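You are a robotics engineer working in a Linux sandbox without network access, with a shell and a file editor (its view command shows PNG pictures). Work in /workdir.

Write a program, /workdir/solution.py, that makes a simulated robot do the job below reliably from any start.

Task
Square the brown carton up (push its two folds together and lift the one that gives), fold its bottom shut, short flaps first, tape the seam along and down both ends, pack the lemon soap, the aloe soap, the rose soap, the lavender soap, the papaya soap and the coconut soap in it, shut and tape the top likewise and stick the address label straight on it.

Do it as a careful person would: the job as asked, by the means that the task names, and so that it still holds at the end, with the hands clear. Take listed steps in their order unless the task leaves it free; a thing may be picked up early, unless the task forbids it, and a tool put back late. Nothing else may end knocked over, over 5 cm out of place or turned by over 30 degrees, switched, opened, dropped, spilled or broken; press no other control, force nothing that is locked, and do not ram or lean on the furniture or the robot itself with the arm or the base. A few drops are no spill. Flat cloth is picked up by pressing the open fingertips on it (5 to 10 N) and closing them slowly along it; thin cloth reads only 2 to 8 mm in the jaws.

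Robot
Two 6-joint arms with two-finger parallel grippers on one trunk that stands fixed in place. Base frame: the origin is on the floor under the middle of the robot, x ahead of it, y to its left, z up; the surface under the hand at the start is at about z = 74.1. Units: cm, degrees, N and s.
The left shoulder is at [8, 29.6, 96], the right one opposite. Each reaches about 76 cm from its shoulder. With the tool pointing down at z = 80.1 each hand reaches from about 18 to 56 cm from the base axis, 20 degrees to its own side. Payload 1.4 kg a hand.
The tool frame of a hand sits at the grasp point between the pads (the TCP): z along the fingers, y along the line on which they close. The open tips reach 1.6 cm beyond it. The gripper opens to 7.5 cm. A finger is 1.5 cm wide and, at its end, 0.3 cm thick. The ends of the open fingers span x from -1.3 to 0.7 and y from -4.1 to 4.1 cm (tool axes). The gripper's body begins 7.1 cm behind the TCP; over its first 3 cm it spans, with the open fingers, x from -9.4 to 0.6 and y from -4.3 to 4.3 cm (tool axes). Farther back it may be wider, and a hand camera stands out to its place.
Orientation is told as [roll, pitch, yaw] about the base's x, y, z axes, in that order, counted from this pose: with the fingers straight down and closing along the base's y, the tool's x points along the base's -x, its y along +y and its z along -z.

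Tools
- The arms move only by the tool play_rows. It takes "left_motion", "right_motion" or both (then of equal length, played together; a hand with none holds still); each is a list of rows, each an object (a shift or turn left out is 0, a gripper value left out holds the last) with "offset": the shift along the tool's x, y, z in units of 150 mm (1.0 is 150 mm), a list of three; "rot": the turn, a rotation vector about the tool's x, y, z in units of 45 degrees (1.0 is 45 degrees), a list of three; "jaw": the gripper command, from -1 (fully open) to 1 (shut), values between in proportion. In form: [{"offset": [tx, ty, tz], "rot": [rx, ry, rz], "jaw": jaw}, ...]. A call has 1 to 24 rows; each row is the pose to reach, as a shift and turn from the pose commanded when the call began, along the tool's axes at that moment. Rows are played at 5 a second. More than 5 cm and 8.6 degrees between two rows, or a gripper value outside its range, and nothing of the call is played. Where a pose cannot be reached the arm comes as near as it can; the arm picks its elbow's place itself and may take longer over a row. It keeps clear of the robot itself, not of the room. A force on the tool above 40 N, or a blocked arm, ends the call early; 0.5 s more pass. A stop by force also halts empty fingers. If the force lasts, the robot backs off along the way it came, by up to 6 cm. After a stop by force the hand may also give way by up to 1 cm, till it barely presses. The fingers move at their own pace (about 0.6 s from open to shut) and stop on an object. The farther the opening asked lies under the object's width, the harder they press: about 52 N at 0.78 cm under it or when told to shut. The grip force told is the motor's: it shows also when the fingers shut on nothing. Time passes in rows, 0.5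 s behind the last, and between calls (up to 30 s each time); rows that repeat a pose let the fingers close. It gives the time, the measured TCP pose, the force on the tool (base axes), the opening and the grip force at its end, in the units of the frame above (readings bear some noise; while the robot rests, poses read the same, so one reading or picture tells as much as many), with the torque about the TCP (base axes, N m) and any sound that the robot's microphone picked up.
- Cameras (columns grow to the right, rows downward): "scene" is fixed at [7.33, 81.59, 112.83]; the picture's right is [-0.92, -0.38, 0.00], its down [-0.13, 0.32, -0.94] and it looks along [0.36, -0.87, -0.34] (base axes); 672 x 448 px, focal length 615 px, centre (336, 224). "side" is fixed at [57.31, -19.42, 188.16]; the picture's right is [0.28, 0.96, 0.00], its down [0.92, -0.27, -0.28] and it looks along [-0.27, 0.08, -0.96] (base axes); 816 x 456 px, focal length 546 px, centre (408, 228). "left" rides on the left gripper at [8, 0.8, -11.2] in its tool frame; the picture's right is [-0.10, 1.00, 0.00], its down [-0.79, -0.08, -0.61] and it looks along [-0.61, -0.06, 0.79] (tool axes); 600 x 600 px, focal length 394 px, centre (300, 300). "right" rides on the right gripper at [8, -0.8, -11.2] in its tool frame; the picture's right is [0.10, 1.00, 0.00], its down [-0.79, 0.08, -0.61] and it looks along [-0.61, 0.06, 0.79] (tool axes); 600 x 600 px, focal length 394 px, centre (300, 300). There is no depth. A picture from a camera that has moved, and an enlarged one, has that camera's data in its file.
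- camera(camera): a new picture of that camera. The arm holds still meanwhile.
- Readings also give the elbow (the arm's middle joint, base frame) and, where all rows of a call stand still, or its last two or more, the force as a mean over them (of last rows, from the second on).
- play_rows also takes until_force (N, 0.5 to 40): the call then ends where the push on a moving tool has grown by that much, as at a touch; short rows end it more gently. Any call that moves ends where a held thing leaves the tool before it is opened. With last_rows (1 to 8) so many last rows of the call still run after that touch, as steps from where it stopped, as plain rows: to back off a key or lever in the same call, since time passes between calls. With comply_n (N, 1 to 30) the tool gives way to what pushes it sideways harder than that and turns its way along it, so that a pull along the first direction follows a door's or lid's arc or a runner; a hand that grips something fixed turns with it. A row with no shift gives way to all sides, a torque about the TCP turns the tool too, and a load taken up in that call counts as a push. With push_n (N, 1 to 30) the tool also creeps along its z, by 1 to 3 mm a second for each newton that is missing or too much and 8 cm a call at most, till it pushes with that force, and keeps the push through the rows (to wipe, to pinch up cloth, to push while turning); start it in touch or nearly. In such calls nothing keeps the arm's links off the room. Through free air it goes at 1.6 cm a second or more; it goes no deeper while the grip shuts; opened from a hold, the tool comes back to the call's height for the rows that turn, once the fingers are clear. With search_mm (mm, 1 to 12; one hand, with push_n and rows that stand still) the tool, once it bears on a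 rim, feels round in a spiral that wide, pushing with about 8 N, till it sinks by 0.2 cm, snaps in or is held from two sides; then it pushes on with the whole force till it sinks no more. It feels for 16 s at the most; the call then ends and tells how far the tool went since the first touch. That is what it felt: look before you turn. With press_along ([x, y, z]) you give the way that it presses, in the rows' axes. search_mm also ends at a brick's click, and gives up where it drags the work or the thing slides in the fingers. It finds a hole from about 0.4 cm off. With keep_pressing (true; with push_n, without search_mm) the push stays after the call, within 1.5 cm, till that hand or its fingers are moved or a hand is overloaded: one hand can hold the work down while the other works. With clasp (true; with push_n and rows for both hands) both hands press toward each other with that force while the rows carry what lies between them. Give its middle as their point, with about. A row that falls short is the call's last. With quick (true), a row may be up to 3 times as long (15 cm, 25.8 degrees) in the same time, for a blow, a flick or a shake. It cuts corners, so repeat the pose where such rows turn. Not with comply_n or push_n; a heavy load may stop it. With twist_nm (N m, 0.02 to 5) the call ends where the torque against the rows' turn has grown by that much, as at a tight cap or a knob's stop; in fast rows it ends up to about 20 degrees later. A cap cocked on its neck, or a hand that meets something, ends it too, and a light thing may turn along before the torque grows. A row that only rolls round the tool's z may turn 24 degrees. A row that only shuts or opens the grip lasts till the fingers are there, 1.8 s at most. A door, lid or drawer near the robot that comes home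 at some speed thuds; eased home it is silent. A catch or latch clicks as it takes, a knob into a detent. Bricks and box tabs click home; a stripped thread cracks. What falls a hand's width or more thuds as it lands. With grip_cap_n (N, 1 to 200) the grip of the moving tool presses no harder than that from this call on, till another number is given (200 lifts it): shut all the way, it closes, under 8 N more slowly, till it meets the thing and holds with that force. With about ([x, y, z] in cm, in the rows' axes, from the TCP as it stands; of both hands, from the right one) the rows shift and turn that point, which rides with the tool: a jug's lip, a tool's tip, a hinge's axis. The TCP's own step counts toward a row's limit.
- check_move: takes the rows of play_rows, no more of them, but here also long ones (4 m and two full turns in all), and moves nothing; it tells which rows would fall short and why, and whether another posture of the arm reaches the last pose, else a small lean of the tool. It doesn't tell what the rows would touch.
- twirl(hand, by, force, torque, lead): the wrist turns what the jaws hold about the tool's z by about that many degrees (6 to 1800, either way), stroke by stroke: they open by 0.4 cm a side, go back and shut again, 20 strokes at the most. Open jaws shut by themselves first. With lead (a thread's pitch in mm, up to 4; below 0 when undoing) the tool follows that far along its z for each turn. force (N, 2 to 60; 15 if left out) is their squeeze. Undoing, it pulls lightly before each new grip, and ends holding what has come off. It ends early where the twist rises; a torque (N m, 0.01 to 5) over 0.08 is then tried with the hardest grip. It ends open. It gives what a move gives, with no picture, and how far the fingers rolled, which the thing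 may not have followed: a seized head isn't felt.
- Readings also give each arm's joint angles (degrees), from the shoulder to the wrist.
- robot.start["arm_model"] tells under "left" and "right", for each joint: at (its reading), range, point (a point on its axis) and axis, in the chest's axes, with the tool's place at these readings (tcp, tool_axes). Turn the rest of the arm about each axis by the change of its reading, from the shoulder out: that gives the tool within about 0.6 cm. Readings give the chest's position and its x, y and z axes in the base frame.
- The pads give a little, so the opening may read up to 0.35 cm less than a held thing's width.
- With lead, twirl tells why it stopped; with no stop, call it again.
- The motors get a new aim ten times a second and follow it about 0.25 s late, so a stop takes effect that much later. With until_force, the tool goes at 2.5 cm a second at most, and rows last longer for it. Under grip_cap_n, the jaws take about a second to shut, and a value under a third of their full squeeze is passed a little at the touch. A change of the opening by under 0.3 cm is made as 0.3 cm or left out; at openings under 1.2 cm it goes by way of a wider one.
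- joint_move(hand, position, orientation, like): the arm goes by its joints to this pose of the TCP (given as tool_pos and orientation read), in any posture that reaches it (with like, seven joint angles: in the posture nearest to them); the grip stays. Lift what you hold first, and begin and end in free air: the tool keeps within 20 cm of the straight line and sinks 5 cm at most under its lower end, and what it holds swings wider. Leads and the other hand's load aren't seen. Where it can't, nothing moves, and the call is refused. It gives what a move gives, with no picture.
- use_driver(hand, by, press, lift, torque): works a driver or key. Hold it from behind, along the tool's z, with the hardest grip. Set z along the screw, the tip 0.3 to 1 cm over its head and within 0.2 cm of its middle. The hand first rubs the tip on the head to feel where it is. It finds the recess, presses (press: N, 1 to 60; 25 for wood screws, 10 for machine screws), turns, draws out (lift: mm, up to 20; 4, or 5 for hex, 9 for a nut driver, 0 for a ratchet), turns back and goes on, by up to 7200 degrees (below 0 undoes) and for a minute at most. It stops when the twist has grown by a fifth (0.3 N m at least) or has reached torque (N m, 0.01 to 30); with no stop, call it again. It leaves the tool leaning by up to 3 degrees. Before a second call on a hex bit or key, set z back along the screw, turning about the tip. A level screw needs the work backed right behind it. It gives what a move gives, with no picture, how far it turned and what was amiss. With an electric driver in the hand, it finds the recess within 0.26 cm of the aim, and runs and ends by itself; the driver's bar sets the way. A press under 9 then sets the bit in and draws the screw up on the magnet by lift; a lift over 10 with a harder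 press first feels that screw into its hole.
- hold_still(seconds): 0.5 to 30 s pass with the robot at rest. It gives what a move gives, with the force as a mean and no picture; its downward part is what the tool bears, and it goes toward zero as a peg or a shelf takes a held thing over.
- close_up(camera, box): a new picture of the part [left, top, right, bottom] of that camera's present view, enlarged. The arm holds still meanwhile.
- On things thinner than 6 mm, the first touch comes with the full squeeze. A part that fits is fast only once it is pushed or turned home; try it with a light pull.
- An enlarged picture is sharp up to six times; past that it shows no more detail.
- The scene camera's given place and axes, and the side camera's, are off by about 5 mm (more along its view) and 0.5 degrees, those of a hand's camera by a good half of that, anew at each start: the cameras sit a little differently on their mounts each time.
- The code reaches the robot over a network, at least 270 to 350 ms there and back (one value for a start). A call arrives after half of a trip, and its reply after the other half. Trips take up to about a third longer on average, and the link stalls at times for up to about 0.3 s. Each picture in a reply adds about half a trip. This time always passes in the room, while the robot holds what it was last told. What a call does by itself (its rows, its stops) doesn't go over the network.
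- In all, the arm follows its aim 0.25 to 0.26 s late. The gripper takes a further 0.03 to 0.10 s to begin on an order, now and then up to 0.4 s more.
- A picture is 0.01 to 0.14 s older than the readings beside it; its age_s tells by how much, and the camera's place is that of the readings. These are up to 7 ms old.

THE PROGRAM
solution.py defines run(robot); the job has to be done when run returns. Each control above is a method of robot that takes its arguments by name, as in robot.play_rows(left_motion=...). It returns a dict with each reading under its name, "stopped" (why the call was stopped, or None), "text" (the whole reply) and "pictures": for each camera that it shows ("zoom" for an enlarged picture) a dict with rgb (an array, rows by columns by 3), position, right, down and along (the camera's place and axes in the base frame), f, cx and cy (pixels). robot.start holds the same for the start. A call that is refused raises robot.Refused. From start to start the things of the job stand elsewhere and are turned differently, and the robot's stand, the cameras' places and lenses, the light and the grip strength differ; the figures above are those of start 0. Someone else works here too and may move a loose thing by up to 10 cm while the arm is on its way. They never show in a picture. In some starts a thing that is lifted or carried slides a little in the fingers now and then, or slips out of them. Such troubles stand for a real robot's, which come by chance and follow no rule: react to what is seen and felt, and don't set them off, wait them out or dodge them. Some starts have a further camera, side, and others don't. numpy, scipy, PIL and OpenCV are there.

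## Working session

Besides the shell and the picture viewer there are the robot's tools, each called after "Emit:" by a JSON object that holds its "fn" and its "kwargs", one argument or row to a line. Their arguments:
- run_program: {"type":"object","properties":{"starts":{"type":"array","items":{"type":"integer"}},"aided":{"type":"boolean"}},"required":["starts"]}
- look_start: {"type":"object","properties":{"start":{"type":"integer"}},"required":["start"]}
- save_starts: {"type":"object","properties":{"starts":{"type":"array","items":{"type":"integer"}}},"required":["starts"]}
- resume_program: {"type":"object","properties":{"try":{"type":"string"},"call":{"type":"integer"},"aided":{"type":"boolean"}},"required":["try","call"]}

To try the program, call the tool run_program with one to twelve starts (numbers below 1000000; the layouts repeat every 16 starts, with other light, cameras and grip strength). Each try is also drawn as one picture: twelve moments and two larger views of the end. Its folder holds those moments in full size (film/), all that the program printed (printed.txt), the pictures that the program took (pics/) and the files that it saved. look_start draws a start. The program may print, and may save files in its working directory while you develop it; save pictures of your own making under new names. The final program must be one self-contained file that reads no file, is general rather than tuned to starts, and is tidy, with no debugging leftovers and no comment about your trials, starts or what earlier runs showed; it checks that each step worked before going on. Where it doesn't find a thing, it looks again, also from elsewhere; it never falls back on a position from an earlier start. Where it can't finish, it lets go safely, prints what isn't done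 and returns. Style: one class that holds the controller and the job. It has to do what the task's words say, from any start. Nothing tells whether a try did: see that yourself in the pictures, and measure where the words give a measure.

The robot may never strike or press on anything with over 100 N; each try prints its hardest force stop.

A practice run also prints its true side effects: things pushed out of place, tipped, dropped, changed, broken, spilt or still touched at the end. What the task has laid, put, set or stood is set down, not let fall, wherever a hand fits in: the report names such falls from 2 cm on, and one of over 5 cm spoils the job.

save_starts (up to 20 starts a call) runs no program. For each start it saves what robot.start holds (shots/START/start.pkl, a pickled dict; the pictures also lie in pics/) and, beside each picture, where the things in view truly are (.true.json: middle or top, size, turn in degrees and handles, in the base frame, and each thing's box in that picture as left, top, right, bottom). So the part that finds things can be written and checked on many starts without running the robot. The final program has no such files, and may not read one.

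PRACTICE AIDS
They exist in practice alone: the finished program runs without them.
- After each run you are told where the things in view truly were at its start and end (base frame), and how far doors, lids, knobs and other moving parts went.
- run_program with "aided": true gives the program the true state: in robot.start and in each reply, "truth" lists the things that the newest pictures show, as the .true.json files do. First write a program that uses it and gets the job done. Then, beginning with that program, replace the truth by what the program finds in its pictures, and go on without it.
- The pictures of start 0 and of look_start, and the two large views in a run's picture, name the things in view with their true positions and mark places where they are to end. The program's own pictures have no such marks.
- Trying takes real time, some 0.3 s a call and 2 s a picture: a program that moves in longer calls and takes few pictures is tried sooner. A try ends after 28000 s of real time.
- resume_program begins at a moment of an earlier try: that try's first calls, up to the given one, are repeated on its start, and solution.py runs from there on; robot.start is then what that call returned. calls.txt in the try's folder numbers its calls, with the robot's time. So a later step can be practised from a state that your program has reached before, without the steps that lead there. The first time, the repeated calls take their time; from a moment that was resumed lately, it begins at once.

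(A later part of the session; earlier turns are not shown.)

```bash
cd /workdir && cat src/e_*.py src/f_*.py
```

```text
class Packer:
    """The controller and the job."""

    def __init__(self, robot):
        self.robot = robot
        self.fixed = {name: picture for name, picture in robot.start["pictures"].items() if name not in SIDE}
        self.errors = {camera: np.zeros(18) for camera in (*SIDE, *self.fixed)}
        self.reading, self.at, self.force, self.width = {}, {}, {}, {}
        self.read(robot.start)
        self.command, self.aim, self.astray = dict(self.reading), dict(self.at), set(SIDE)
        self.mount = {hand: inverse(self.reading[hand]) @ told_frame(robot.start["pictures"][hand]) for hand in SIDE}
        self.opening = {hand: WIDE_OPEN for hand in SIDE}
        self.load = {hand: NO_LOAD for hand in SIDE}
        self.heard, self.table = "", 74.5
        self.carton, self.shear, self.flaps = None, 2.0, np.zeros((2, 4))
        self.found, self.furniture = {}, {}

    # Talking to the robot. Readings and commands are as the motors have them; "at" and "aim" are the true poses.

    def call(self, name, **arguments):
        reply = getattr(self.robot, name)(**arguments)
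        self.read(reply)
        self.heard += " ".join(re.findall("heard:.*", reply["text"]))
        return reply

    def read(self, reply):
        for hand in SIDE:
            if hand + "_tool_pos" in reply:
                axes = Rotation.from_euler("xyz", reply[hand + "_orientation"], degrees=True).as_matrix()
                self.reading[hand] = pose(reply[hand + "_tool_pos"], axes) @ DOWNWARD
                self.at[hand] = true_tool(hand, self.reading[hand], self.errors[hand])
                self.force[hand] = np.array(reply.get(hand + "_mean force", reply[hand + "_ft_force"]))
                self.width[hand] = reply[hand + "_gripper_width"]

    def play(self, paths):
        """Plays one pose a row for each hand."""
        commands = {}
        for hand, path in paths.items():
            if arm_joints(hand, np.array(path))[1].min() < -10:
                raise RuntimeError(f"the {hand} arm can't reach that far")
            bearing = pressing(hand, np.array(path), *self.load[hand][1:])
            commands[hand] = np.r_[[self.command[hand]], told_tool(hand, bearing, self.errors[hand])]
        commands = in_rows(commands, 4.8, 8.3)
        for first in range(0, max(map(len, commands.values())), 24):
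            motions = {}
            for hand, rows in commands.items():
                steps = inverse(self.command[hand]) @ rows[first:first + 24]
                jaw = 1 - 2 * self.opening[hand] / WIDE_OPEN
                motions[hand + "_motion"] = [{"offset": offset.tolist(), "rot": rot.tolist(), "jaw": float(jaw)}
                                             for offset, rot in zip(place(steps) / 15, rotvec(steps) / 45)]
            reply = self.call("play_rows", **motions)
            short = re.search(r"hand out of reach\D*(\d+)", reply["text"])
            for hand, rows in commands.items():
                self.command[hand] = self.reading[hand] if reply["stopped"] else rows[:first + (int(short[1]) if short else 24)][-1]
            if reply["stopped"] or short:
                self.astray.update(paths)
                self.aim.update({hand: self.at[hand] for hand in paths})
                raise RuntimeError(reply["stopped"] or "a pose is out of reach")
        self.aim.update({hand: path[-1] for hand, path in paths.items()})

    def move(self, ways, step=2.5, bend=6.0, rest=0):
        """Goes in straight lines through the poses given for each hand, by so many cm and degrees a row."""
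        paths = in_rows({hand: np.r_[[self.aim[hand]], np.reshape(way, (-1, 4, 4))] for hand, way in ways.items()}, step, bend)
        self.play({hand: [*path] + [path[-1]] * rest for hand, path in paths.items()})

    def settle(self, goals, within=0.25, most=3.0, tries=3):
        """Makes up for the arms' softness: aims beyond the goals, by so many cm at most, till the hands are there."""
        for _ in range(tries):
            aims = {}
            for hand, goal in goals.items():
                distance, angle = apart(goal, self.at[hand])
                if distance > within or angle > 6 * within:
                    wanted, got, aimed = arm_joints(hand, np.array([goal, self.at[hand], self.aim[hand]]))[0]
                    beyond = arm_chain(hand, aimed + wanted - got)[0]
                    aims[hand] = blend(goal, beyond, min(1.0, most / max(apart(goal, beyond)[0], 0.01)))
            if aims:
                self.move(aims, step=1.0)

    def steer(self, hand, way, step=1.5):
        """Goes through poses where there is little room, making up at each for what the arm fell short at the last."""
        slack = pose()
        for goal in way:
            self.move({hand: slack @ goal}, step=step)
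            self.settle({hand: goal}, within=0.35, most=1.5, tries=1)
            slack = blend(goal, self.aim[hand], 0.7) @ inverse(goal)

    def anchor(self, hand):
        """Rows count from the commanded pose. This sets it anew, in free air, once it is in doubt."""
        if hand in self.astray:
            tool = self.reading[hand]
            angles = Rotation.from_matrix((tool @ DOWNWARD)[:3, :3]).as_euler("xyz", degrees=True)
            try:
                self.call("joint_move", hand=hand, position=place(tool).tolist(), orientation=angles.tolist())
            except self.robot.Refused:
                return
            self.command[hand], self.aim[hand] = tool, self.at[hand]
            self.astray.remove(hand)

    def grip(self, hand, opening):
        self.opening[hand] = opening
        self.play({hand: [self.aim[hand]] * 5})
        return self.width[hand]

    def holds(self, hand, width):
        return width - min(0.9, 0.7 * width) < self.width[hand] < width + 0.6

    def take_up(self, hand, frame, balls, weight):
        """Notes that a hand now carries a thing which these balls cover."""
        centres = apply(inverse(self.at[hand]) @ frame, balls[:, :3])
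        self.load[hand] = np.c_[centres, balls[:, 3]], weight * Z, np.average(centres, 0, balls[:, 3]**3)

    def resisted(self, hand, direction):
        """About how hard the fingertips push that way, as the arm's bending shows."""
        give = apply(pressing(hand, self.at[hand], direction), TIP) - apply(self.at[hand], TIP)
        return (apply(self.aim[hand], TIP) - apply(self.at[hand], TIP)) @ give / (give @ give)

    def wait(self, seconds):
        self.call("hold_still", seconds=seconds)

    # Keeping clear

    def room(self, *but):
        """The blocks of all that stands about, besides the carton and the table."""
        return ROBOT_BLOCKS + [part for name, parts in self.furniture.items() if name not in but for part in parts]

    def panels(self, *but):
        if self.carton is None:
            return []
        return [part for name, part in carton_blocks(self.carton, self.shear, self.flaps).items() if name not in but]

    def top(self):
        return block(pose(), (0, 150), (-150, 150), (self.table - 30, self.table))

    def rest(self, hand):
        """Where a hand is out of the way."""
        return fingertip((30, 32 * SIDE[hand], 100), 20, 0, 0)

    def balls(self, hand, tool=None):
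        joints = arm_joints(hand, self.at[hand] if tool is None else tool)[0]
        return arm_balls(hand, joints, self.opening[hand], self.load[hand][0])

    def risk(self, hand, tools, blocks, touched=(), other=None, clear=2.0):
        """How near each of some ways comes to joint stops, to blocks and to the other arm.

        The fingertips may meet the touched blocks. The other hand stays, unless its way is given.
        """
        margin = arm_joints(hand, tools)[1]
        centres, radii, depths = self.balls(hand, tools)
        lack = np.maximum(clear + radii - block_gaps(centres, blocks),
                          np.minimum(clear, depths / 3 - 1.2) + radii - block_gaps(centres, touched))
        theirs, their_radii, _ = self.balls(OTHER[hand], other)
        squares = ((centres**2).sum(-1)[..., None] + (theirs**2).sum(-1)[..., None, :]
                   - 2 * centres @ np.swapaxes(theirs, -1, -2))
        between = (np.sqrt(np.abs(squares).astype(np.float32)) - their_radii.astype(np.float32)).min(-1)
        lack = np.maximum(np.maximum(lack, clear + 1 + radii - between), 0)
        short = np.maximum(12 - margin, 0)
        return (lack.max(-1)**2 + (lack**2).sum(-1) / 8 + (short / 5)**2 + 50 * (margin < 2)).sum(-1)

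    def travel(self, hand, goal, opening=None):
        """Takes a hand through free air to a pose, round whatever is in the way."""
        blocks = self.room() + self.panels() + [self.top()]
        self.opening[hand] = self.opening[hand] if opening is None else opening
        self.anchor(hand)
        start, end = arm_joints(hand, np.array([self.aim[hand], goal]))[0]

        def way(detour, count):
            share = np.linspace(0, 1, count)[:, None]
            joints = (mix(start, end, share) + np.sin(np.pi * share) * vec(*detour[:6])
                      + np.sin(2 * np.pi * share) * vec(*detour[6:]))
            low, high = np.minimum(start, end), np.maximum(start, end)
            limits = np.minimum(JOINT_RANGE[:, 0] + [4, 4, 30, 4, 8, 4], low), np.maximum(JOINT_RANGE[:, 1] - 8, high)
            return arm_chain(hand, np.clip(joints, *limits))[0]

        def cost(*detour):
            tools = way(detour, 22)
            length = norm(np.diff(place(tools), axis=-2)).sum(-1)
            return self.risk(hand, tools[:, 1:-1], blocks, clear=3) * (length + 10) / 50 + norm(vec(*detour))[:, 0] / 15

        detour = np.zeros(12)
        if cost(*detour[:, None, None])[0] > 1.5:
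            detour = search(cost, [(-size, size) for size in (30, 40, 40, 45, 30, 30, 15, 20, 20, 20, 15, 15)], 80, 9)[0]
        tools = way(detour, 300)
        length, angle = apart(tools[:-1], tools[1:])
        rows = np.cumsum(np.maximum(length / 3.6, angle / 7.2))
        ends = np.searchsorted(rows, np.linspace(0, rows[-1], int(rows[-1]) + 2)[1:-1])
        self.play({hand: [*tools[ends + 1], goal]})

    def plan_touch(self, hand, points, other=None):
        """A stance of the shut hand, as its pose with the tips at the origin, in which it can press down on these points."""
        self.opening[hand] = 0
        points = np.reshape(points, (-1, 3))

        def stance(lean_x, lean_y, yaw):
            return fingertip((0, 0, 0), lean_x, lean_y, outward(hand, points[0]) + yaw)

        def cost(*values):
            return (self.risk(hand, pose(points) @ stance(*values), self.room(), self.panels(), other)
                    + ((vec(*values)[:, 0] / vec(35, 35, 120))**2).sum(-1))

        values, risk = search(cost, [(-45, 45), (-45, 45), (-110, 110)])
        self.log('touch', hand, values, round(risk, 1))
        return stance(*values)
    # Looking

    def see(self, camera, target=None, radius=22):
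        """A new view. That of a fixed camera is enlarged round the target."""
        if camera in SIDE:
            return self.view(camera, self.call("camera", camera=camera)["pictures"][camera])
        whole = self.view(camera, self.fixed[camera])
        size = vec(*whole.rgb.shape[1::-1])
        half = size * min(0.5, whole.f * radius / norm(target - place(whole.frame)) / size[1])
        middle = np.clip(project(whole, target), half, size - half)
        box = np.r_[middle - half, middle + half].astype(int).tolist()
        return self.view(camera, self.call("close_up", camera=camera, box=box)["pictures"]["zoom"])

    def view(self, camera, picture):
        view = SimpleNamespace(camera=camera, rgb=np.ascontiguousarray(picture["rgb"], np.uint8), f=picture["f"],
                               centre=vec(picture["cx"], picture["cy"]) - 0.5, told=told_frame(picture),
                               tool=self.reading.get(camera), cast=1.0, maps={})
        view.frame, hulls = true_frame(view, self.errors[camera]), []
        if camera in SIDE:
            grey_gripper = view.rgb[470:590, 220:380].mean((0, 1))
            view.cast = (grey_gripper / grey_gripper.mean())**0.3
            hulls = [apply(self.at[camera], points) for points in gripper_hulls(self.width[camera])]
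        balls = np.concatenate([np.c_[self.balls(hand)[:2]] + vec(0, 0, 0, 0.8) for hand in SIDE if hand != camera])
        view.free = free_range(view, ROBOT_BLOCKS, balls, hulls)
        return view

    def viewpoint(self, hand, target, distance, slant):
        """A tool pose with the target in the clear part of its picture, seen from above at about this slant to +x and +y."""
        camera = pose(axes=np.c_[-Y, -X, -Z]) @ turn(x=-19) @ inverse(self.mount[hand])
        blocks = self.room() + self.panels() + [self.top()]

        def tool(slant_x, slant_y, spin, far):
            return pose(target) @ turn(-slant_y, slant_x) @ turn(z=outward(hand, target) + spin) @ shift(z=far) @ camera

        def cost(*values):
            amiss = (vec(*values)[:, 0] - vec(*slant, 0, distance)) / vec(20, 20, 80, distance / 5)
            return self.risk(hand, tool(*values), blocks, clear=4) + (amiss**2).sum(-1)

        return tool(*search(cost, [(-60, 60), (-60, 60), (-110, 110), (0.7 * distance, 1.6 * distance)])[0])

    def survey(self):
        """Looks the table over from many postures. That also shows how far the readings are off."""
        low = min(place(tool)[2] for tool in self.at.values())
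        self.furniture["unseen"] = [block(pose(), (0, 150), (-150, 150), (0, min(88, low - 6))),
                                    block(pose(), (46, 150), (-45, 45), (0, 104))]
        views = []
        self.travel("left", self.rest("left"), 0)
        for hand in ("right", "left"):
            for tool in arm_chain(hand, SURVEY_POSTURES)[0]:
                self.travel(hand, tool, 0)
                views.append(self.see(hand))
        views += [self.see(camera, vec(*target)) for camera in self.fixed for target in ((45, 25, 76), (58, -8, 82), (42, -42, 76))]
        self.errors, _, support = adjust(views)
        if min(support[hand] for hand in SIDE) < 200:
            raise RuntimeError("the cameras show too little to go by")
        self.fixed = {camera: picture for camera, picture in self.fixed.items() if support[camera] > 25}
        for hand in SIDE:
            self.at[hand], self.aim[hand] = true_tool(hand, np.array([self.reading[hand], self.command[hand]]), self.errors[hand])
        self.log(support)
        return [view for view in views if view.camera in (*SIDE, *self.fixed)]

    def find_things(self, views):
        self.carton = lying(shift(40, 0, self.table), self.shear)
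        if not self.fit_carton(best_views(views, place(self.carton), 24), (20, 22, 3, 30, 0)):
            self.look_at_carton(spans=(20, 22, 3, 45, 0))
        self.table = place(self.ground())[2]
        x, y, z = *place(self.carton)[:2], self.table
        self.seek("leaflet", views, (x + 24, y, z, 0), (14, 25, 0.3, 45))
        self.seek("table edge", views, (x - 20, y, z, 0), (9, 0, 0, 15))
        self.seek("label", views, (44, y - 42, z + 8.5, 0), (20, 22, 1, 35))
        self.seek("gun", views, (32, y - 30, z + 3.9, 0), (20, 22, 0.5, 45))
        label = self.frame("label")
        self.seek("tool board", views, (*apply(label, (-1.5, 6.8, 0))[:2], z + 1.2, heading(label), 32, 26.5), (5, 5, 0, 20, 2, 2))
        for name in SOAPS:
            self.seek(name, views, (50, y + 38, z + 4.2, 0, 4.85), (32, 28, 0.6, 100, 0.6))
        middle = np.median([self.found[name][:2] for name in SOAPS], 0)
        self.seek("soap board", views, (*middle, z + 1.2, 0, 21, 30), (6, 6, 0, 100, 3, 4))
        del self.furniture["unseen"]

    def frame(self, name):
        return level(*self.found[name][:4])

    def note(self, name, values):
        self.found[name] = np.array(values, float)
        self.furniture[name] = BULK.get(name, MODELS[name][0])(self.frame(name), *values[4:])

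    def seek(self, name, views, guess, spans):
        """Finds a thing within spans of a guess of its x, y, z, yaw and sizes; if need be, in new views from elsewhere."""
        shape, marks = MODELS[name]
        target, spans = vec(*guess[:3]), np.array(spans, float)
        hand = "left" if target[1] > place(self.carton)[1] - 15 else "right"
        for slant in ((-10, 0), (-30, 25), (-30, -25), None):
            values, quality = fit(best_views(views, target, max(spans[:2])), lambda *at: shape(level(*at[:4]), *at[4:]),
                                  marks, guess, spans)
            self.sought(name, values, quality, views)
            if quality > (0.72 if name in (*SOAPS, "gun", "label") else 0.6):
                return self.note(name, values)
            if slant is None:
                raise RuntimeError(f"the {name} can't be found")
            self.travel(hand, self.viewpoint(hand, target, 36, slant))
            views, spans[:2] = views + [self.see(hand)], spans[:2] + 3

    def check_thing(self, name, hand, limit=1.5):
        """Makes sure, from where a hand is, that a thing still lies where it was, and notes more exactly where."""
        before, sizes = self.frame(name), [0.15] * (len(self.found[name]) - 4)
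        views = [self.see(camera, place(before), 16) for camera in (hand, *self.fixed)]
        self.seek(name, views, self.found[name], (12, 12, 0.3, 45, *sizes))
        if np.dot(apart(before, self.frame(name)), (1, 0.1)) > limit:
            raise RuntimeError(f"the {name} has moved")

    def ground(self):
        """The frame on the table under the front wall of the carton while it lies."""
        return self.carton @ inverse(lying(pose(), self.shear))

    def fit_carton(self, views, spans, end=None):
        """Fits the carton's x, y, z, yaw and shear anew, and the flaps of one end. Tells whether the views bear it out."""
        def state(x, y, z, yaw, shear, *angles):
            flaps = self.flaps.tolist()
            if angles:
                flaps[end] = angles
            sheared = wall_frame(FRONT, self.shear) @ inverse(wall_frame(FRONT, shear)) if abs(self.carton[2, 2]) < 0.5 else pose()
            return level(x, y, z, yaw) @ pose(axes=self.carton) @ sheared, shear, flaps

        angles = () if end is None else self.flaps[end]
        values, quality = fit(views, lambda *at: list(carton_blocks(*state(*at)).values()), carton_marks(),
                              (*place(self.carton), 0, self.shear, *angles), np.r_[spans, [60] * len(angles)])
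        if quality > 0.55:
            self.carton, self.shear, flaps = state(*values)
            self.flaps = np.array(flaps)
        self.fitted(views, quality)
        return quality > 0.55

    def look_at_carton(self, end=None, hands=("right", "left"), spans=(12, 12, 0, 30, 0)):
        """Sees how the carton stands, and the flaps of one end, with these hands' cameras and the fixed ones."""
        target = self.bulk_middle(self.carton)
        for slant in ((-15, 40), (-35, 25), (0, 25)):
            for hand in hands:
                self.travel(hand, self.viewpoint(hand, target, 40, vec(*slant) * vec(1, SIDE[hand])))
            if self.fit_carton([self.see(camera, target) for camera in (*hands, *self.fixed)], spans, end):
                return
            spans = np.multiply(spans, 1.4)
        raise RuntimeError("the carton isn't as it should be")

    def check_carton(self, hands, limit=1.5):
        """Makes sure, from where these hands are, that the carton is still where they are about to touch it."""
        before, target = self.carton, self.bulk_middle(self.carton)
        found = self.fit_carton([self.see(camera, target) for camera in (*hands, *self.fixed)], (12, 12, 0, 30, 0))
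        if not found or np.dot(apart(before, self.carton), (1, 0.15)) > limit:
            raise RuntimeError("the carton has moved")

    def corners(self, carton):
        signs = vec(*np.meshgrid((-1, 1), (-1, 1), (-1, 1))).reshape(8, 3)
        return np.concatenate([apply(middle, signs * half) for middle, half in carton_blocks(carton, self.shear, self.flaps).values()])

    def bulk_middle(self, carton):
        corners = self.corners(carton)
        return (corners.min(0) + corners.max(0)) / 2

    def on_table(self, centre, axes):
        """The pose in which the carton, turned so, touches the table with its bulk over a point."""
        turned = pose(axes=axes)
        return pose((*(centre[:2] - self.bulk_middle(turned)[:2]), self.table - self.corners(turned)[:, 2].min()), axes)
```

```bash
cd /workdir && cat src/g_*.py src/h_*.py
```

```text
    # Squaring up

    def choose_station(self):
        """The spot on the table where the carton is to stand for the work on it."""
        outline = vec(*np.meshgrid(np.linspace(-11.5, 11.5, 5), np.linspace(-8.5, 8.5, 3)), 0).reshape(-1, 3)

        def cost(x, y):
            points = apply(level(x, y, self.table + 0.6, WORK_YAW), outline)
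            crowding = np.maximum(4 - block_gaps(points, self.room()), 0).max(-1)
            overhang = np.maximum(-1 - apply(inverse(self.frame("table edge")), points)[..., 0], 0).max(-1)
            return crowding**2 + overhang**2 + (np.hypot(x - 37, y + 7)[:, 0] / 5)**2

        self.station = vec(*search(cost, [(25, 55), (-30, 20)])[0], self.table)

    def rolled(self, angle, yaw, count=10):
        """The carton's poses as it is rolled about its length, on the table, and brought to its station."""
        first, swivel = self.bulk_middle(self.carton), wrap(yaw - heading(self.carton), 180)
        return np.array([self.on_table(mix(first, self.station, share), turn(z=swivel * share) @ self.carton @ turn(x=angle * share))
                         for share in np.linspace(0, 1, count)])

    def make_room(self):
        """Two fingertips slide the flat carton away from the trunk, if it lies too near to be opened and taken."""
        middle = self.ground() @ shift(y=-WIDTH / 2)
        outline = vec(*np.meshgrid(np.linspace(-13, 13, 7), np.linspace(-19.5, 19.5, 7)), 0.6).reshape(-1, 3)

        def cost(x, y, yaw):
            points = apply(level(x, y, self.table, yaw), outline)
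            crowding = np.maximum(3 - block_gaps(points, self.room()), 0).max(-1)
            return 4 * crowding**2 + ((vec(x - 45, y - self.station[1], yaw + 8)[:, 0] / vec(4, 12, 15))**2).sum(-1)

        x, y, _ = place(middle)
        (far, y, yaw), _ = search(cost, [(x, x + 15), (y - 6, y + 6), (-20, 20)])
        self.log('room', vec(x, far, y, yaw))
        if min(far, 43) < x + 2.5:
            return
        goal = level(far, y, self.table, yaw)
        stances = {hand: self.plan_touch(hand, apply(np.array([middle, goal]), (0, 12 * SIDE[hand], 1.5)), self.rest(OTHER[hand]))
                   for hand in SIDE}

        def tips(frame, height, force=(0, 0, 0)):
            return {hand: pressing(hand, pose(apply(frame, (0, 12 * SIDE[hand], height))) @ stances[hand], force) for hand in SIDE}

        for hand, tool in tips(middle, 4).items():
            self.travel(hand, tool)
        self.move(tips(middle, 0.8, -6 * Z), step=0.6)
        self.move(tips(goal, 0.8, vec(2, 0, -6)), step=0.8, rest=2)
        self.move({hand: shift(z=vec(0, 5)) @ self.at[hand] for hand in SIDE})
        self.carton = goal @ inverse(middle) @ self.carton
        self.look_at_carton()

    @staticmethod
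    def opening_arc(shears, slide):
        """Each fingertip's place, lean and force while the lying carton opens and slides right, and how far it has slid."""
        def by(*pairs):
            return np.interp(shears, *zip(*pairs))

        slid, radius = by((50, 0), (95, slide)), by((45, WIDTH), (90, WIDTH - 2.5))
        force = by((15, 24), (35, 9), (50, 5), (90, 3.5), (115, 5))
        left = vec(0, LENGTH / 2 + by((60, 0.35), (115, 1.2)) - slid, by((35, 0), (50, 1.2)))
        right = vec(0, -LENGTH / 2 - 0.5 - slid - radius * cosd(shears), radius * sind(shears) + by((60, -0.7), (120, 0.6)))
        return {"left": (left, by((70, -28), (112, -52)), vec(0, -force, by((20, -6), (45, 0)))),
                "right": (right, by((25, -8), (90, 22)), vec(0, force, by((90, 0), (115, -3))))}, slid

    def open_tube(self):
        """Pushes the carton's two folds together and lifts the right one. Tells whether it gave."""
        ground, leans = self.ground(), {}
        slide = np.clip(place(ground)[1] - self.station[1] + 2, 6, 12)
        self.opening.update(left=0, right=0)

        def tip(hand, point, sideways, force=(0, 0, 0), lean=None):
            tool = ground @ pose(point, turn(x=sideways)) @ fingertip((0, 0, 0), leans[hand] if lean is None else lean, 0, 0)
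            return pressing(hand, tool, force @ ground[:3, :3].T) if np.any(force) else tool

        def follow(first, last):
            arc = self.opening_arc(np.linspace(first, last, int(abs(last - first) / 5) + 2), slide)[0]
            self.move({hand: tip(hand, *arc[hand]) for hand in SIDE}, step=1.5)

        shears = np.linspace(2, 112, 8)
        arc, slid = self.opening_arc(shears, slide)
        panels = list(carton_blocks(lying(ground @ shift(y=-slid), shears), shears, self.flaps).values())
        for hand in SIDE:
            (leans[hand],), risk = search(lambda lean: np.abs(lean[:, 0] - 10) / 20 + self.risk(
                hand, tip(hand, *arc[hand][:2], lean=lean), ROBOT_BLOCKS, self.room() + panels, self.rest(OTHER[hand]), 1), [(-15, 35)], 40, 3)
            self.log('arc', hand, round(leans[hand]), round(risk, 1))
        folds = {"left": (LENGTH / 2 + 0.3, -28, 6), "right": (-LENGTH / 2 - WIDTH - 0.3, -8, 2)}

        def at_folds(gap, height, squeeze=0, lean_on=0):
            return {hand: tip(hand, (0, y + gap * SIDE[hand], height), sideways, vec(0, -squeeze * SIDE[hand], -lean_on * down))
                    for hand, (y, sideways, down) in folds.items()}

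        for hand, tool in at_folds(1.4, 10).items():
            self.travel(hand, tool)
        self.check_carton(SIDE)
        ground = self.ground()
        self.move(at_folds(1.4, 2.5))
        self.move(at_folds(1.4, -0.3, 0, 0.8), step=0.5)
        self.move(at_folds(0, 0, 4, 1), step=0.8)
        if self.shear < 10:
            self.move(at_folds(0, 0, 24, 1), step=0.8, bend=3)
            self.move({"right": tip("right", (0, folds["right"][0], 3), vec(-12, 10, -8), 24 * Y)}, step=0.8, bend=2.5)
            self.shot('scene', tag='pop')
        follow(12 if self.shear < 10 else 30, 45)
        gave = self.resisted("right", ground[:3, 1]) > 2.2
        self.log('gave', self.resisted("right", ground[:3, 1]), self.resisted("left", -ground[:3, 1]))
        if gave:
            follow(50, 112)
            self.shot('scene', tag='held')
            self.wait(4)
            ground, slide, self.shear = ground @ shift(y=-slide), 0, 58.0
            self.carton = lying(ground, self.shear)
            follow(105, 70)
        arc = self.opening_arc(60 if gave else 45, 0)[0]
        self.move({hand: tip(hand, point + vec(0, vec(2, 3, 3) * SIDE[hand], vec(1, 2, 8)), sideways)
                   for hand, (point, sideways, _) in arc.items()}, step=1.5)
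        return gave

    def stand_up(self):
        """The left hand takes the lying carton by its uppermost bottom flap and stands it on its top flaps."""
        cartons = self.rolled(90, WORK_YAW, 13)
        cartons = shift(z=np.interp(range(13), [0, 2, 10, 12], [0, 1.5, 1.5, 0])) @ cartons
        share = np.linspace(0, 1, 13)

        def way(along, lean, flip, slant):
            bends = mix(slant, np.maximum(0.55 * slant - 10, 0), share)
            tools = cartons @ flap_frame(BACK, BOTTOM, -bends, self.shear) @ pinch(along, lean, flip)
            entry = pose(place(cartons[0] @ flap_frame(BACK, BOTTOM, 0, self.shear) @ pinch(along, lean, flip)), tools[..., :1, :, :])
            return entry @ shift(z=vec(-5.5, 0)), tools

        def cost(*values):
            entry, tools = way(*values)
            self.opening["left"] = 6
            risk = self.risk("left", entry, self.room(), self.panels(), self.rest("right"), 1.5)
            self.opening["left"] = 0
            risk += self.risk("left", tools[:, ::3], self.room(), panels, self.rest("right"))
            return risk + ((vec(*values)[:, 0] / vec(8, 60, 99, 25))**2).sum(-1)

        panels = [part for name, part in carton_blocks(cartons[::3], self.shear, self.flaps).items() if name != (BOTTOM, BACK)]
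        values, risk = search(cost, [(-8, 8), (-70, 70), (-1, 1), (0, 45)])
        self.log('stand', values, round(risk, 1))
        entry, tools = way(*values)
        self.travel("right", self.rest("right"))
        self.travel("left", entry[0], 6)
        self.check_carton(["left"])
        self.move({"left": entry[1]}, step=1.5)
        self.settle({"left": entry[1]}, within=0.5, tries=1)
        self.opening["left"] = 0
        self.move({"left": tools[0]}, step=0.6, rest=3)
        self.shot('scene', tag='grip')
        if not self.holds("left", BOARD):
            raise RuntimeError("the fingers missed the flap")
        self.move({"left": tools[:11]})
        self.move({"left": tools[11:]}, step=0.8)
        self.carton = cartons[-1]
        self.shot('scene', tag='stands')

    def square_walls(self):
        """Both hands hold the standing carton by its flaps and shear it so far past square that it springs back to it."""
        if not self.holds("left", BOARD):
            grasp = self.plan_pinch("left", BACK, self.carton, np.array([self.shear, 90, 135]), np.zeros(3))[0]
            self.take_flap("left", BACK, grasp)
        self.look_at_carton(BOTTOM, ["right"], (6, 6, 0, 20, 20))
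        beyond = 142 if self.shear < 90 else 90 - 2.5 * (self.shear - 90)
        shears = np.r_[np.linspace(self.shear, beyond, 13), np.linspace(beyond, 90, 7)]
        goal = self.rolled(0, WORK_YAW)[-1]
        cartons = np.array([blend(self.carton, goal, min(step / 8, 1)) for step in range(len(shears))])

        def frames(wall):
            return cartons @ flap_frame(wall, BOTTOM, mix(self.flaps[BOTTOM, wall], 0, np.arange(len(shears)) / 3), shears)

        ways = {"left": frames(BACK) @ inverse(frames(BACK)[0]) @ self.at["left"]}
        grasp = self.plan_pinch("right", RIGHT, cartons[::4], shears[::4], 0 * shears[::4], ways["left"][::4])[0]
        self.take_flap("right", RIGHT, grasp)
        ways["right"] = frames(RIGHT) @ grasp
        self.move({hand: way[:13] for hand, way in ways.items()})
        self.shot('side', tag='sheared')
        self.wait(6)
        self.move({hand: way[13:] for hand, way in ways.items()})
        self.carton, self.shear = goal, 90.0
        for hand in SIDE:
            self.leave_flap(hand)
    # Flaps

    def plan_pinch(self, hand, wall, cartons, shears, angles, other=None):
        """The best grip on a bottom flap, in the flap's frame, for taking it through these states."""
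        self.opening[hand] = 0
        flaps = self.flaps.tolist()
        flaps[BOTTOM][wall] = angles
        panels = [part for name, part in carton_blocks(cartons, shears, flaps).items() if name != (BOTTOM, wall)]
        frames = cartons @ flap_frame(wall, BOTTOM, angles, shears)
        other = self.rest(OTHER[hand])[None] if other is None else other

        def cost(*values):
            return (self.risk(hand, frames @ pinch(*values), self.room(), panels, other) + np.abs(values[1][:, 0]) / 60
                    + self.risk(hand, frames[0] @ pinch(*values) @ shift(z=-6), self.room(), other=other[0]))

        values, risk = search(cost, [(4.5 - half_span(wall), half_span(wall) - 4.5), (-40, 40), (-1, 1)])
        self.log('pinch', hand, wall, values, round(risk, 1))
        return pinch(*values)

    def take_flap(self, hand, wall, grasp):
        def tool(height):
            return self.carton @ flap_frame(wall, BOTTOM, self.flaps[BOTTOM, wall], self.shear) @ grasp @ shift(z=-height)

        self.travel(hand, tool(6), 4)
        self.check_carton([hand])
        self.move({hand: tool(0)}, step=1.5)
        self.settle({hand: tool(0)}, within=0.5, tries=1)
        self.grip(hand, 0)
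        if not self.holds(hand, BOARD):
            raise RuntimeError("the fingers missed the flap")

    def leave_flap(self, hand):
        self.aim[hand] = self.at[hand]
        self.grip(hand, 4)
        self.move({hand: self.aim[hand] @ shift(z=-6.5)})

    def start_short_flap(self, wall, angle=55):
        """Twists a short flap in between the long ones. Pushing it would only shear the open tube."""
        bends = np.linspace(self.flaps[BOTTOM, wall], angle, 10)
        grasp = self.plan_pinch("right", wall, self.carton, self.shear, bends[::3])
        self.travel("left", self.rest("left"))
        self.take_flap("right", wall, grasp)
        tools = self.carton @ flap_frame(wall, BOTTOM, bends, self.shear) @ grasp
        self.move({"right": tools}, bend=7.5)
        self.wait(3)
        self.move({"right": tools[:4:-1]})
        self.flaps[BOTTOM, wall] = 0.55 * angle
        self.leave_flap("right")

    def share_out(self, walls):
        """Which hand takes which of two opposite walls."""
        leftward = [place(self.carton @ wall_frame(wall))[1] for wall in walls]
        return {"right": walls[np.argmin(leftward)], "left": walls[np.argmax(leftward)]}

    def plan_fold(self, hand, end, wall, angle, alongs, other, keep_out=()):
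        """How a fingertip, somewhere between two places along a flap, bends it to an angle."""
        self.opening[hand] = 0
        rest, share = self.flaps[end, wall], np.linspace(0, 1, 10)
        angles = np.r_[rest - 12, np.linspace(rest - 18, angle, 9)]
        frames = self.carton @ flap_frame(wall, end, angles, self.shear)
        faces, radius = frames[:, :3, 1], np.r_[10, np.interp(angles[1:], [45, 90], [5.6, 5.2])]
        flaps = self.flaps.tolist()
        flaps[end][wall] = np.maximum(angles, max(rest, 35))
        panels = carton_blocks(self.carton, self.shear, flaps)
        touched = [panels.pop((end, wall)), panels.pop((end, (wall + 2) % 4)), panels.pop(wall)]
        blocks = [*self.room(*SOAPS), *panels.values(), *keep_out]

        def way(along, *values):
            lean_x, lean_y, yaw = (mix(first, first + change, share) for first, change in zip(values[:3], values[3:]))
            return fingertip(apply(frames, vec(along, -BOARD - 0.3, radius)), lean_x, lean_y, outward(hand, place(self.carton)) + yaw)

        def cost(*values):
            tools = way(*values)
            glancing = np.maximum(np.interp(angles, [-20, 60], [-0.65, 0.35]) - (tools[..., :3, 2] * faces).sum(-1), 0).max(-1)
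            return (self.risk(hand, tools, blocks, touched, other, 1.5) + 20 * glancing
                    + norm(vec(*values[4:]))[:, 0] / 30 + ((vec(*values[:3])[:, 0] / vec(8, 50, 50))**2).sum(-1))

        values, risk = search(cost, [alongs] + [(-size, size) for size in (45, 45, 105, 30, 30, 15)])
        self.log('fold', hand, wall, values, round(risk, 1))
        moment = np.clip(0.06 * (angles - rest), 0, np.interp(angles, [0, 40, 150], [1, 1.6, 3])) * half_span(wall)
        tools = way(*values)
        return SimpleNamespace(end=end, wall=wall, angles=angles, along=values[0], tools=tools,
                               aims=pressing(hand, tools, (moment / radius)[:, None] * faces))

    def plan_pair(self, end, walls, angles, alongs, keep_out=()):
        """How both hands bend two opposite flaps, in line with each other so that the carton stays put."""
        walls = self.share_out(walls)
        across = half_span(walls["right"] + 1)
        for_left = block(self.carton @ flap_frame(walls["right"], end, 0, self.shear), (-4, 4), (across + 1, across + 9), (0, 22))
        right = self.plan_fold("right", end, walls["right"], angles["right"], alongs, self.rest("left"), [for_left, *keep_out])
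        left = self.plan_fold("left", end, walls["left"], angles["left"], (-right.along,) * 2, right.tools)
        return {"right": right, "left": left}

    def fold(self, plans, seconds):
        for hand, plan in plans.items():
            self.travel(hand, plan.tools[0])
        self.check_carton(plans)
        self.move({hand: plan.aims[1:] for hand, plan in plans.items()}, step=1.2)
        self.shot('scene', tag='bent')
        self.wait(seconds)
        for plan in plans.values():
            self.flaps[plan.end, plan.wall] = plan.angles[-1]

    def unfold(self, plans):
        """Lets bent flaps spring back as far as they will, and lifts the fingers off them."""
        self.move({hand: [*plan.tools[:5:-1], shift(z=3) @ plan.tools[6] @ shift(z=-4)] for hand, plan in plans.items()})
        for plan in plans.values():
            self.flaps[plan.end, plan.wall] = 0.6 * plan.angles[-1]

    def crease(self, end, walls, angle, seconds):
        plans = self.plan_pair(end, walls, dict.fromkeys(SIDE, angle), (4 - half_span(walls[0]), half_span(walls[0]) - 4))
        self.fold(plans, seconds)
        self.unfold(plans)

    def tuck_top(self):
        """Folds the short top flaps in, and a long one over them.

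        The right flap meets the soaps before it is bent enough to stay, so it is held down meanwhile.
        """
        walls = self.share_out((FRONT, BACK))
        long_flap = self.carton @ flap_frame(walls["left"], TOP, 0)
        sweep = block(long_flap, (-LENGTH / 2, LENGTH / 2), (0, FLAP - 1), (0, FLAP - 1))
        away = -np.sign(apply(inverse(self.carton @ flap_frame(self.share_out((LEFT, RIGHT))["right"], TOP, 0)), place(long_flap))[0])
        plans = self.plan_pair(TOP, (LEFT, RIGHT), {"left": 158, "right": 114}, sorted(away * vec(2.5, 4.5)), [sweep])
        self.fold(plans, 15)
        self.move({"right": pressing("right", plans["right"].tools[-1], -12 * Z)}, step=1)
        self.unfold({"left": plans["left"]})
        self.shot('side', tag='short')
        plans["left"] = self.plan_fold("left", TOP, walls["left"], 85, (-7, 7), None)
        self.fold({"left": plans["left"]}, 3)
        for hand in SIDE:
            self.unfold({hand: plans[hand]})
```

```bash
cd /workdir && cat src/i_*.py src/j_*.py src/k_*.py src/l_*.py
```

```text
    # Taping

    def plan_gun(self):
        """How to lay the gun on its board so that the hand can take it facing the butt, as taping needs."""
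        home, board = self.frame("gun"), self.furniture["tool board"]
        around = [*self.room("gun", "tool board"), block(level(*self.station, WORK_YAW), (-16, 12), (-13, 13), (0, 18))]
        self.opening["right"] = 5

        def laid(x, y, yaw):
            return home @ level(x, y, 0, yaw)

        def cost(x, y, yaw, lean):
            gun, lifts = laid(x, y, yaw), shift(z=vec(0, 8))
            risk = sum(self.risk("right", lifts @ tools, ROBOT_BLOCKS + self.furniture["label"], other=self.rest("left"), clear=1.5)
                       for tools in (home @ gun_grasp(lean), gun @ gun_grasp(lean), gun @ TAPING_GRASP))
            points = np.concatenate([apply(laid(x * share, y * share, yaw * share), GUN_BALLS[:, :3]) for share in (0.5, 1)], -2)
            crowding = np.maximum(1.5 + np.tile(GUN_BALLS[:, 3], 2) - block_gaps(points, around), 0).max(-1)
            feet = apply(gun, [ROLL + (0, 2, -3.3), ROLL + (2, 0, -3.3), (0, 0, -3.3)])
            overhang = np.maximum(block_gaps(feet, board), 0).max(-1)
            return risk + 2 * crowding**2 + 4 * overhang**2 + ((vec(x, y, yaw, lean - 15)[:, 0] / vec(12, 15, 120, 25))**2).sum(-1)

        values, risk = search(cost, [(-8, 10), (-14, 4), (20, 110), (0, 30)])
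        self.log('gun', values, round(risk, 1))
        self.gun_home, self.gun_ready, self.carrying_grasp = home, laid(*values[:3]), gun_grasp(values[3])

    def take_gun(self, grasp):
        self.travel("right", shift(z=8) @ self.frame("gun") @ grasp, 5.5)
        self.check_thing("gun", "right")
        tool = self.frame("gun") @ grasp
        self.move({"right": tool}, step=1.5)
        self.settle({"right": tool})
        self.grip("right", 0)
        if not self.holds("right", HANDLE_WIDTH):
            raise RuntimeError("the fingers missed the tape gun")
        self.grasp = grasp
        self.take_up("right", self.at["right"] @ inverse(grasp), GUN_BALLS, GUN_WEIGHT)
        del self.furniture["gun"]
        self.move({"right": shift(z=2.5) @ tool}, step=1.0)

    def lay_gun(self, gun):
        tool = gun @ self.grasp
        self.move({"right": shift(z=2.5) @ tool}, bend=5)
        self.settle({"right": shift(z=2.5) @ tool}, tries=1)
        self.move({"right": shift(z=-2.7) @ self.aim["right"]}, step=0.7)
        self.load["right"] = NO_LOAD
        self.move({"right": tool}, rest=1)
        self.grip("right", 5.5)
        self.move({"right": shift(z=8) @ tool})
        self.note("gun", (*place(gun), heading(gun)))
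        self.check_thing("gun", "right", 4)

    def shift_gun(self, goal):
        self.take_gun(self.carrying_grasp)
        self.lay_gun(goal)

    def seam(self):
        """A frame in the middle of the shut upper flaps' outside: x along the seam to the left, z up."""
        frame = self.carton @ turn(y=180 * (self.carton[2, 2] < 0)) @ shift(z=HALF_HEIGHT + BOARD)
        return frame @ turn(z=180 * (frame[1, 0] < 0))

    def rolling(self, track):
        """The tool's poses for a track of the roller."""
        along, up, slope = np.array(track, float).T[:3]
        return self.seam() @ shift(along, 0, up) @ turn(y=180 - slope) @ turn(x=-90) @ pose(-ROLLER) @ self.grasp

    def roll(self, track, holder, weight):
        """Runs the roller along a track while the left hand holds the carton down. Gives what was heard."""
        self.heard = ""
        forward, upward = np.array(track, float).T[3:]
        ahead = forward[:, None] * self.seam()[:3, 0]
        self.move({"right": pressing("right", self.rolling(track), ahead + upward[:, None] * Z, apply(inverse(self.grasp), ROLLER)),
                   "left": pressing("left", holder, -0.6 * ahead - weight * Z)}, step=0.7, bend=4)
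        self.gun_log(track)
        return self.heard

    def tape(self, end):
        """Presses the long flaps shut and tapes up the right end, along the seam and down the left end."""
        self.take_gun(TAPING_GRASP)
        self.move({"right": shift(z=12) @ self.aim["right"]}, step=1.5)

        def holder():
            return self.seam() @ fingertip((4, 0, 0.5), -45, 0, 180)

        self.travel("left", shift(z=8) @ holder(), WIDE_OPEN)
        self.check_carton(["left"])
        self.settle({"left": shift(z=8) @ holder()})
        self.move({"left": [shift(z=3) @ holder(), pressing("left", holder(), -15 * Z)]}, step=1.2)
        self.flaps[end] = 90
        self.check_carton(["left"], 3)
        start = self.rolling(ONSET)[0]
        self.travel("right", shift(z=10) @ start)
        self.move({"right": start}, step=1.5)
        self.settle({"right": start})
        self.gun_log(ONSET[:1])
        if "rip" not in self.roll(ONSET, holder(), 17):
            raise RuntimeError("the tape doesn't catch")
        self.roll(OVER_THE_EDGE, holder(), 17)
        self.move({"left": [holder(), shift(z=4) @ holder() @ shift(z=-3)]})
        spot = apply(self.seam(), (7, -6, 0))
        holder = pose(spot) @ self.plan_touch("left", spot, self.rolling([OVER_THE_EDGE[-1], *ALONG_THE_SEAM[::2], CUT[-1]]))
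        self.travel("left", shift(z=4) @ holder)
        self.move({"left": [holder, pressing("left", holder, -13 * Z)]}, step=1)
        if "snap" not in self.roll(ALONG_THE_SEAM, holder, 13) + self.roll(CUT, holder, 13):
            raise RuntimeError("the tape isn't cut")
        self.roll(LIFT_OFF, holder, 13)
        self.move({"left": [holder, shift(z=3) @ holder @ shift(z=-3)]})
        self.travel("right", shift(z=12) @ self.gun_ready @ self.grasp)
        self.lay_gun(self.gun_ready)
    # Turning the taped carton over

    def plan_clasp(self, hand, wall, cartons):
        """A hand's pose on an end wall, in the carton's frame, for carrying it through these poses."""
        self.opening[hand] = 0
        panels = list(carton_blocks(cartons, 90, self.flaps).values())

        def grasp(phase, lean, flip):
            return (wall_frame(wall) @ shift(0, -BOARD - 0.2, 1) @ turn(y=phase) @ turn(x=lean - 90)
                    @ turn(z=180 * (flip > 0)) @ pose(-TIP))

        def cost(*values):
            return (self.risk(hand, cartons @ grasp(*values), self.room() + [self.top()], panels, self.rest(OTHER[hand]))
                    + np.abs(values[1][:, 0] - 45) / 30)

        values, risk = search(cost, [(-180, 180), (15, 65), (-1, 1)])
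        self.log('clasp', hand, values, round(risk, 1))
        return grasp(*values)

    def roll_over(self, angle, yaw, force=7):
        """Both hands clasp the carton by its ends, roll it about its length and set it down at its station."""
        cartons = self.rolled(angle, yaw)
        cartons = np.array([cartons[0], *(shift(z=2.5) @ cartons), cartons[-1]])
        walls = self.share_out((LEFT, RIGHT))
        grasps = {hand: self.plan_clasp(hand, wall, cartons) for hand, wall in walls.items()}
        inward = {hand: (cartons @ wall_frame(wall))[:, :3, 1] for hand, wall in walls.items()}

        def beside(index, gap):
            return {hand: pose(-gap * inward[hand][index]) @ cartons[index] @ grasps[hand] for hand in SIDE}

        for hand, tool in beside(0, 3).items():
            self.travel(hand, tool)
        self.check_carton(SIDE)
        self.move(beside(0, 1.2))
        self.settle(beside(0, 1.2))
        aims = {hand: pressing(hand, cartons @ grasps[hand], force * inward[hand]) for hand in SIDE}
        self.move({hand: way[0] for hand, way in aims.items()}, step=0.7)
        self.move({hand: way[1:-1] for hand, way in aims.items()}, step=1.5, bend=4)
        self.shot('scene', tag='over')
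        self.move({hand: shift(z=-0.7) @ way[-1] for hand, way in aims.items()}, step=0.7)
        self.move(beside(-1, 3), step=1)
        self.carton = cartons[-1]
    # Soaps

    def slot(self, name):
        """Where a soap belongs: two rows from the carton's right end, and one on top, all clear of the left top flap."""
        floor = self.carton @ turn(z=180 * (self.carton[1, 0] < 0)) @ shift(z=BOARD - HALF_HEIGHT)
        row, column = divmod(SOAPS.index(name), 2)
        first, half = (self.furniture[soap][0][1] for soap in (SOAPS[column], name))
        along = (half[0] + 0.7, 2 * first[0] + half[0] + 1.2, 2 * first[0] + 1)[row] - LENGTH / 2
        return floor @ shift(along, (half[1] + 0.8) * (2 * column - 1), half[2] + 2 * first[2] * (row == 2))

    def plan_carry(self, name, goal):
        """The tool's pose for taking a soap, its way down to where it puts it at a goal, and their risk."""
        soap, half = self.furniture[name][0]
        self.opening["left"] = 2 * half[1] + 1
        under = block(soap, (-20, 20), (-20, 20), (-9, -half[2]))
        blocks = self.room("soap board", *SOAPS) + self.panels(*((BOTTOM, wall) for wall in range(4)))
        heights = mix(self.table + 22 - place(goal)[2], 0, vec(0, 0.25, 0.5, 0.75, 1))
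        swerve = vec(1, 0.7, 0.35, 0, 0)

        def ends(along, lean, side, flip, pitch, roll, turned, aside, lean_x, lean_y):
            grasp = turn(z=180 * (flip > 0)) @ fingertip(vec(along, 0, 1 - half[2] + np.abs(lean) / 60), lean, 0, 0)
            way = (goal @ shift(aside * swerve, 0, heights + half[0] * np.abs(sind(pitch)) + half[1] * np.abs(sind(roll)))
                   @ turn(roll + lean_y * swerve, pitch + lean_x * swerve) @ turn(z=180 * (turned > 0)))
            return soap @ turn(x=side) @ grasp, way @ grasp, way

        def cost(*values):
            take, put, way = ends(*values)
            scraping = np.maximum(3.2 - block_gaps(apply(way[:, :3, None], SOAP_BALLS[:, :3]), blocks), 0)
            return (self.risk("left", shift(z=vec(0, 7)) @ take, blocks, [under, *self.room(name)], clear=1.5)
                    + self.risk("left", put, blocks, clear=1.2) + (scraping**2).sum((1, 2))
                    + ((vec(*values)[:, 0] / vec(4, 25, 10, 99, 9, 9, 99, 8, 40, 30))**2).sum(-1))

        values, risk = search(cost, [(-size, size) for size in (half[0] - 1.5, 42, 15, 1, 15, 12, 1, 7, 35, 20)], 300, 10)
        self.log('carry', name, values, round(risk, 1))
        return *ends(*values)[:2], risk

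    def spare_spot(self, name):
        """A free place on the table, in easy reach, for a soap."""
        soap, half = self.furniture[name][0]
        blocks, edge = self.room(name) + self.panels(), self.frame("table edge")

        def cost(x, y):
            point = vec(x, y, self.table + 1)
            tight = np.maximum(7 - np.minimum(block_gaps(point, blocks), apply(inverse(edge), point)[..., 0]), 0)
            return (tight**2 + ((np.hypot(x - 6, y - 30) - 42) / 4)**2 + norm(point - place(soap)) / 20)[:, 0]

        spot = search(cost, [(20, 60), (5, 55)])[0]
        return level(*spot, self.table + half[2], heading(soap) + outward("left", spot) - outward("left", place(soap)))

    def pack(self, name):
        """Puts a soap into the carton, or nearer first, if it can't be taken as the carton needs."""
        goal = self.slot(name)
        take, put, risk = self.plan_carry(name, goal)
        if risk > 25:
            goal = self.spare_spot(name)
            take, put, risk = self.plan_carry(name, goal)
        before, width = self.frame(name), self.found[name][4]
        self.travel("left", shift(z=7) @ take, min(width + 2.2, WIDE_OPEN))
        self.settle({"left": shift(z=7) @ take}, tries=1)
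        self.check_thing(name, "left")
        moved = self.frame(name) @ inverse(before)
        self.move({"left": moved @ shift(z=-7) @ self.aim["left"]}, step=1.5)
        self.settle({"left": moved @ take}, tries=1)
        self.grip("left", 0)
        if not self.holds("left", width):
            raise RuntimeError(f"the fingers missed the {name} soap")
        self.take_up("left", self.furniture.pop(name)[0][0], SOAP_BALLS, SOAP_WEIGHT)
        self.move({"left": shift(z=7) @ moved @ take})
        self.travel("left", put[0])
        self.steer("left", put)
        self.grip("left", self.width["left"] + 0.9)
        self.load["left"] = NO_LOAD
        self.move({"left": put[-2::-1]})
        self.note(name, (*apply(goal, 0.31 * width * Z), heading(goal), width))
        self.shot('left', tag='packed')
    # The label

    def take_label(self):
        """Pinches the end that sticks out of the feeder and draws the label off."""
        self.opening["right"] = 3

        def grasp(pitch):
            return self.frame("label") @ label_grip(0, 0, pitch)

        def cost(pitch):
            return pitch[:, 0] / 20 + self.risk("right", grasp(pitch) @ shift(z=vec(0, -4)),
                                                self.room("label") + self.panels() + [self.top()], other=self.rest("left"))

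        (pitch,), risk = search(cost, [(20, 50)], 40, 3)
        self.log('label', round(pitch), round(risk, 1))
        self.travel("right", self.viewpoint("right", place(self.frame("label")), 24, (-20, 0)))
        self.check_thing("label", "right")
        self.travel("right", grasp(pitch) @ shift(z=-4))
        self.settle({"right": grasp(pitch) @ shift(z=-4)})
        self.move({"right": self.aim["right"] @ shift(z=4)}, step=1)
        self.settle({"right": grasp(pitch)})
        self.grip("right", 0)
        self.move({"right": [self.frame("label") @ label_grip(-3, 1, pitch), self.frame("label") @ label_grip(-7, 5, pitch + 5)]}, step=0.6)
        self.move({"right": shift(z=8) @ self.aim["right"]}, step=1)
        self.take_up("right", self.at["right"], HANGING_LABEL, 0)
        self.shot('scene', place(self.at["right"]), 12, 'label')

    def lay_label(self):
        """Lets the label's free end down on the near top flap; the left hand presses it on, and the right lets go."""
        goal = self.seam() @ shift(y=3.6)
        self.travel("right", goal @ label_grip(2.2, 10, 30))
        self.settle({"right": goal @ label_grip(2.2, 10, 30)})
        slack = self.aim["right"] @ inverse(self.at["right"])
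        stance = self.plan_touch("left", apply(goal, vec([4, 0], 0, 0)), goal @ label_grip(0, 0.8, 30))

        def dab(*spots):
            for spot in spots:
                tool = pose(apply(goal, (*spot, 0))) @ stance
                self.move({"left": [shift(z=2) @ self.at["left"], shift(z=2) @ tool, pressing("left", tool, -6 * Z)]}, step=1)

        self.travel("left", pose(apply(goal, (10, 0, 6))) @ stance)
        self.check_carton(["left"])
        self.move({"right": slack @ goal @ label_grip(vec(1.7, 0.6, 0), vec(5, 3, 0.8), 30)}, step=0.8)
        dab((4, 0), (0, 0))
        self.grip("right", 1.3)
        self.load["right"] = NO_LOAD
        self.move({"right": slack @ goal @ label_grip(-4, 1.5, 30)}, step=0.5)
        self.move({"right": goal @ label_grip(-10, 7, 40)}, step=1.5)
        dab((-4, 2), (-4, -2), (4, -2), (4, 2))
        self.move({"left": shift(z=6) @ self.at["left"]})
        self.shot('scene', place(goal), 12, 'label')
```

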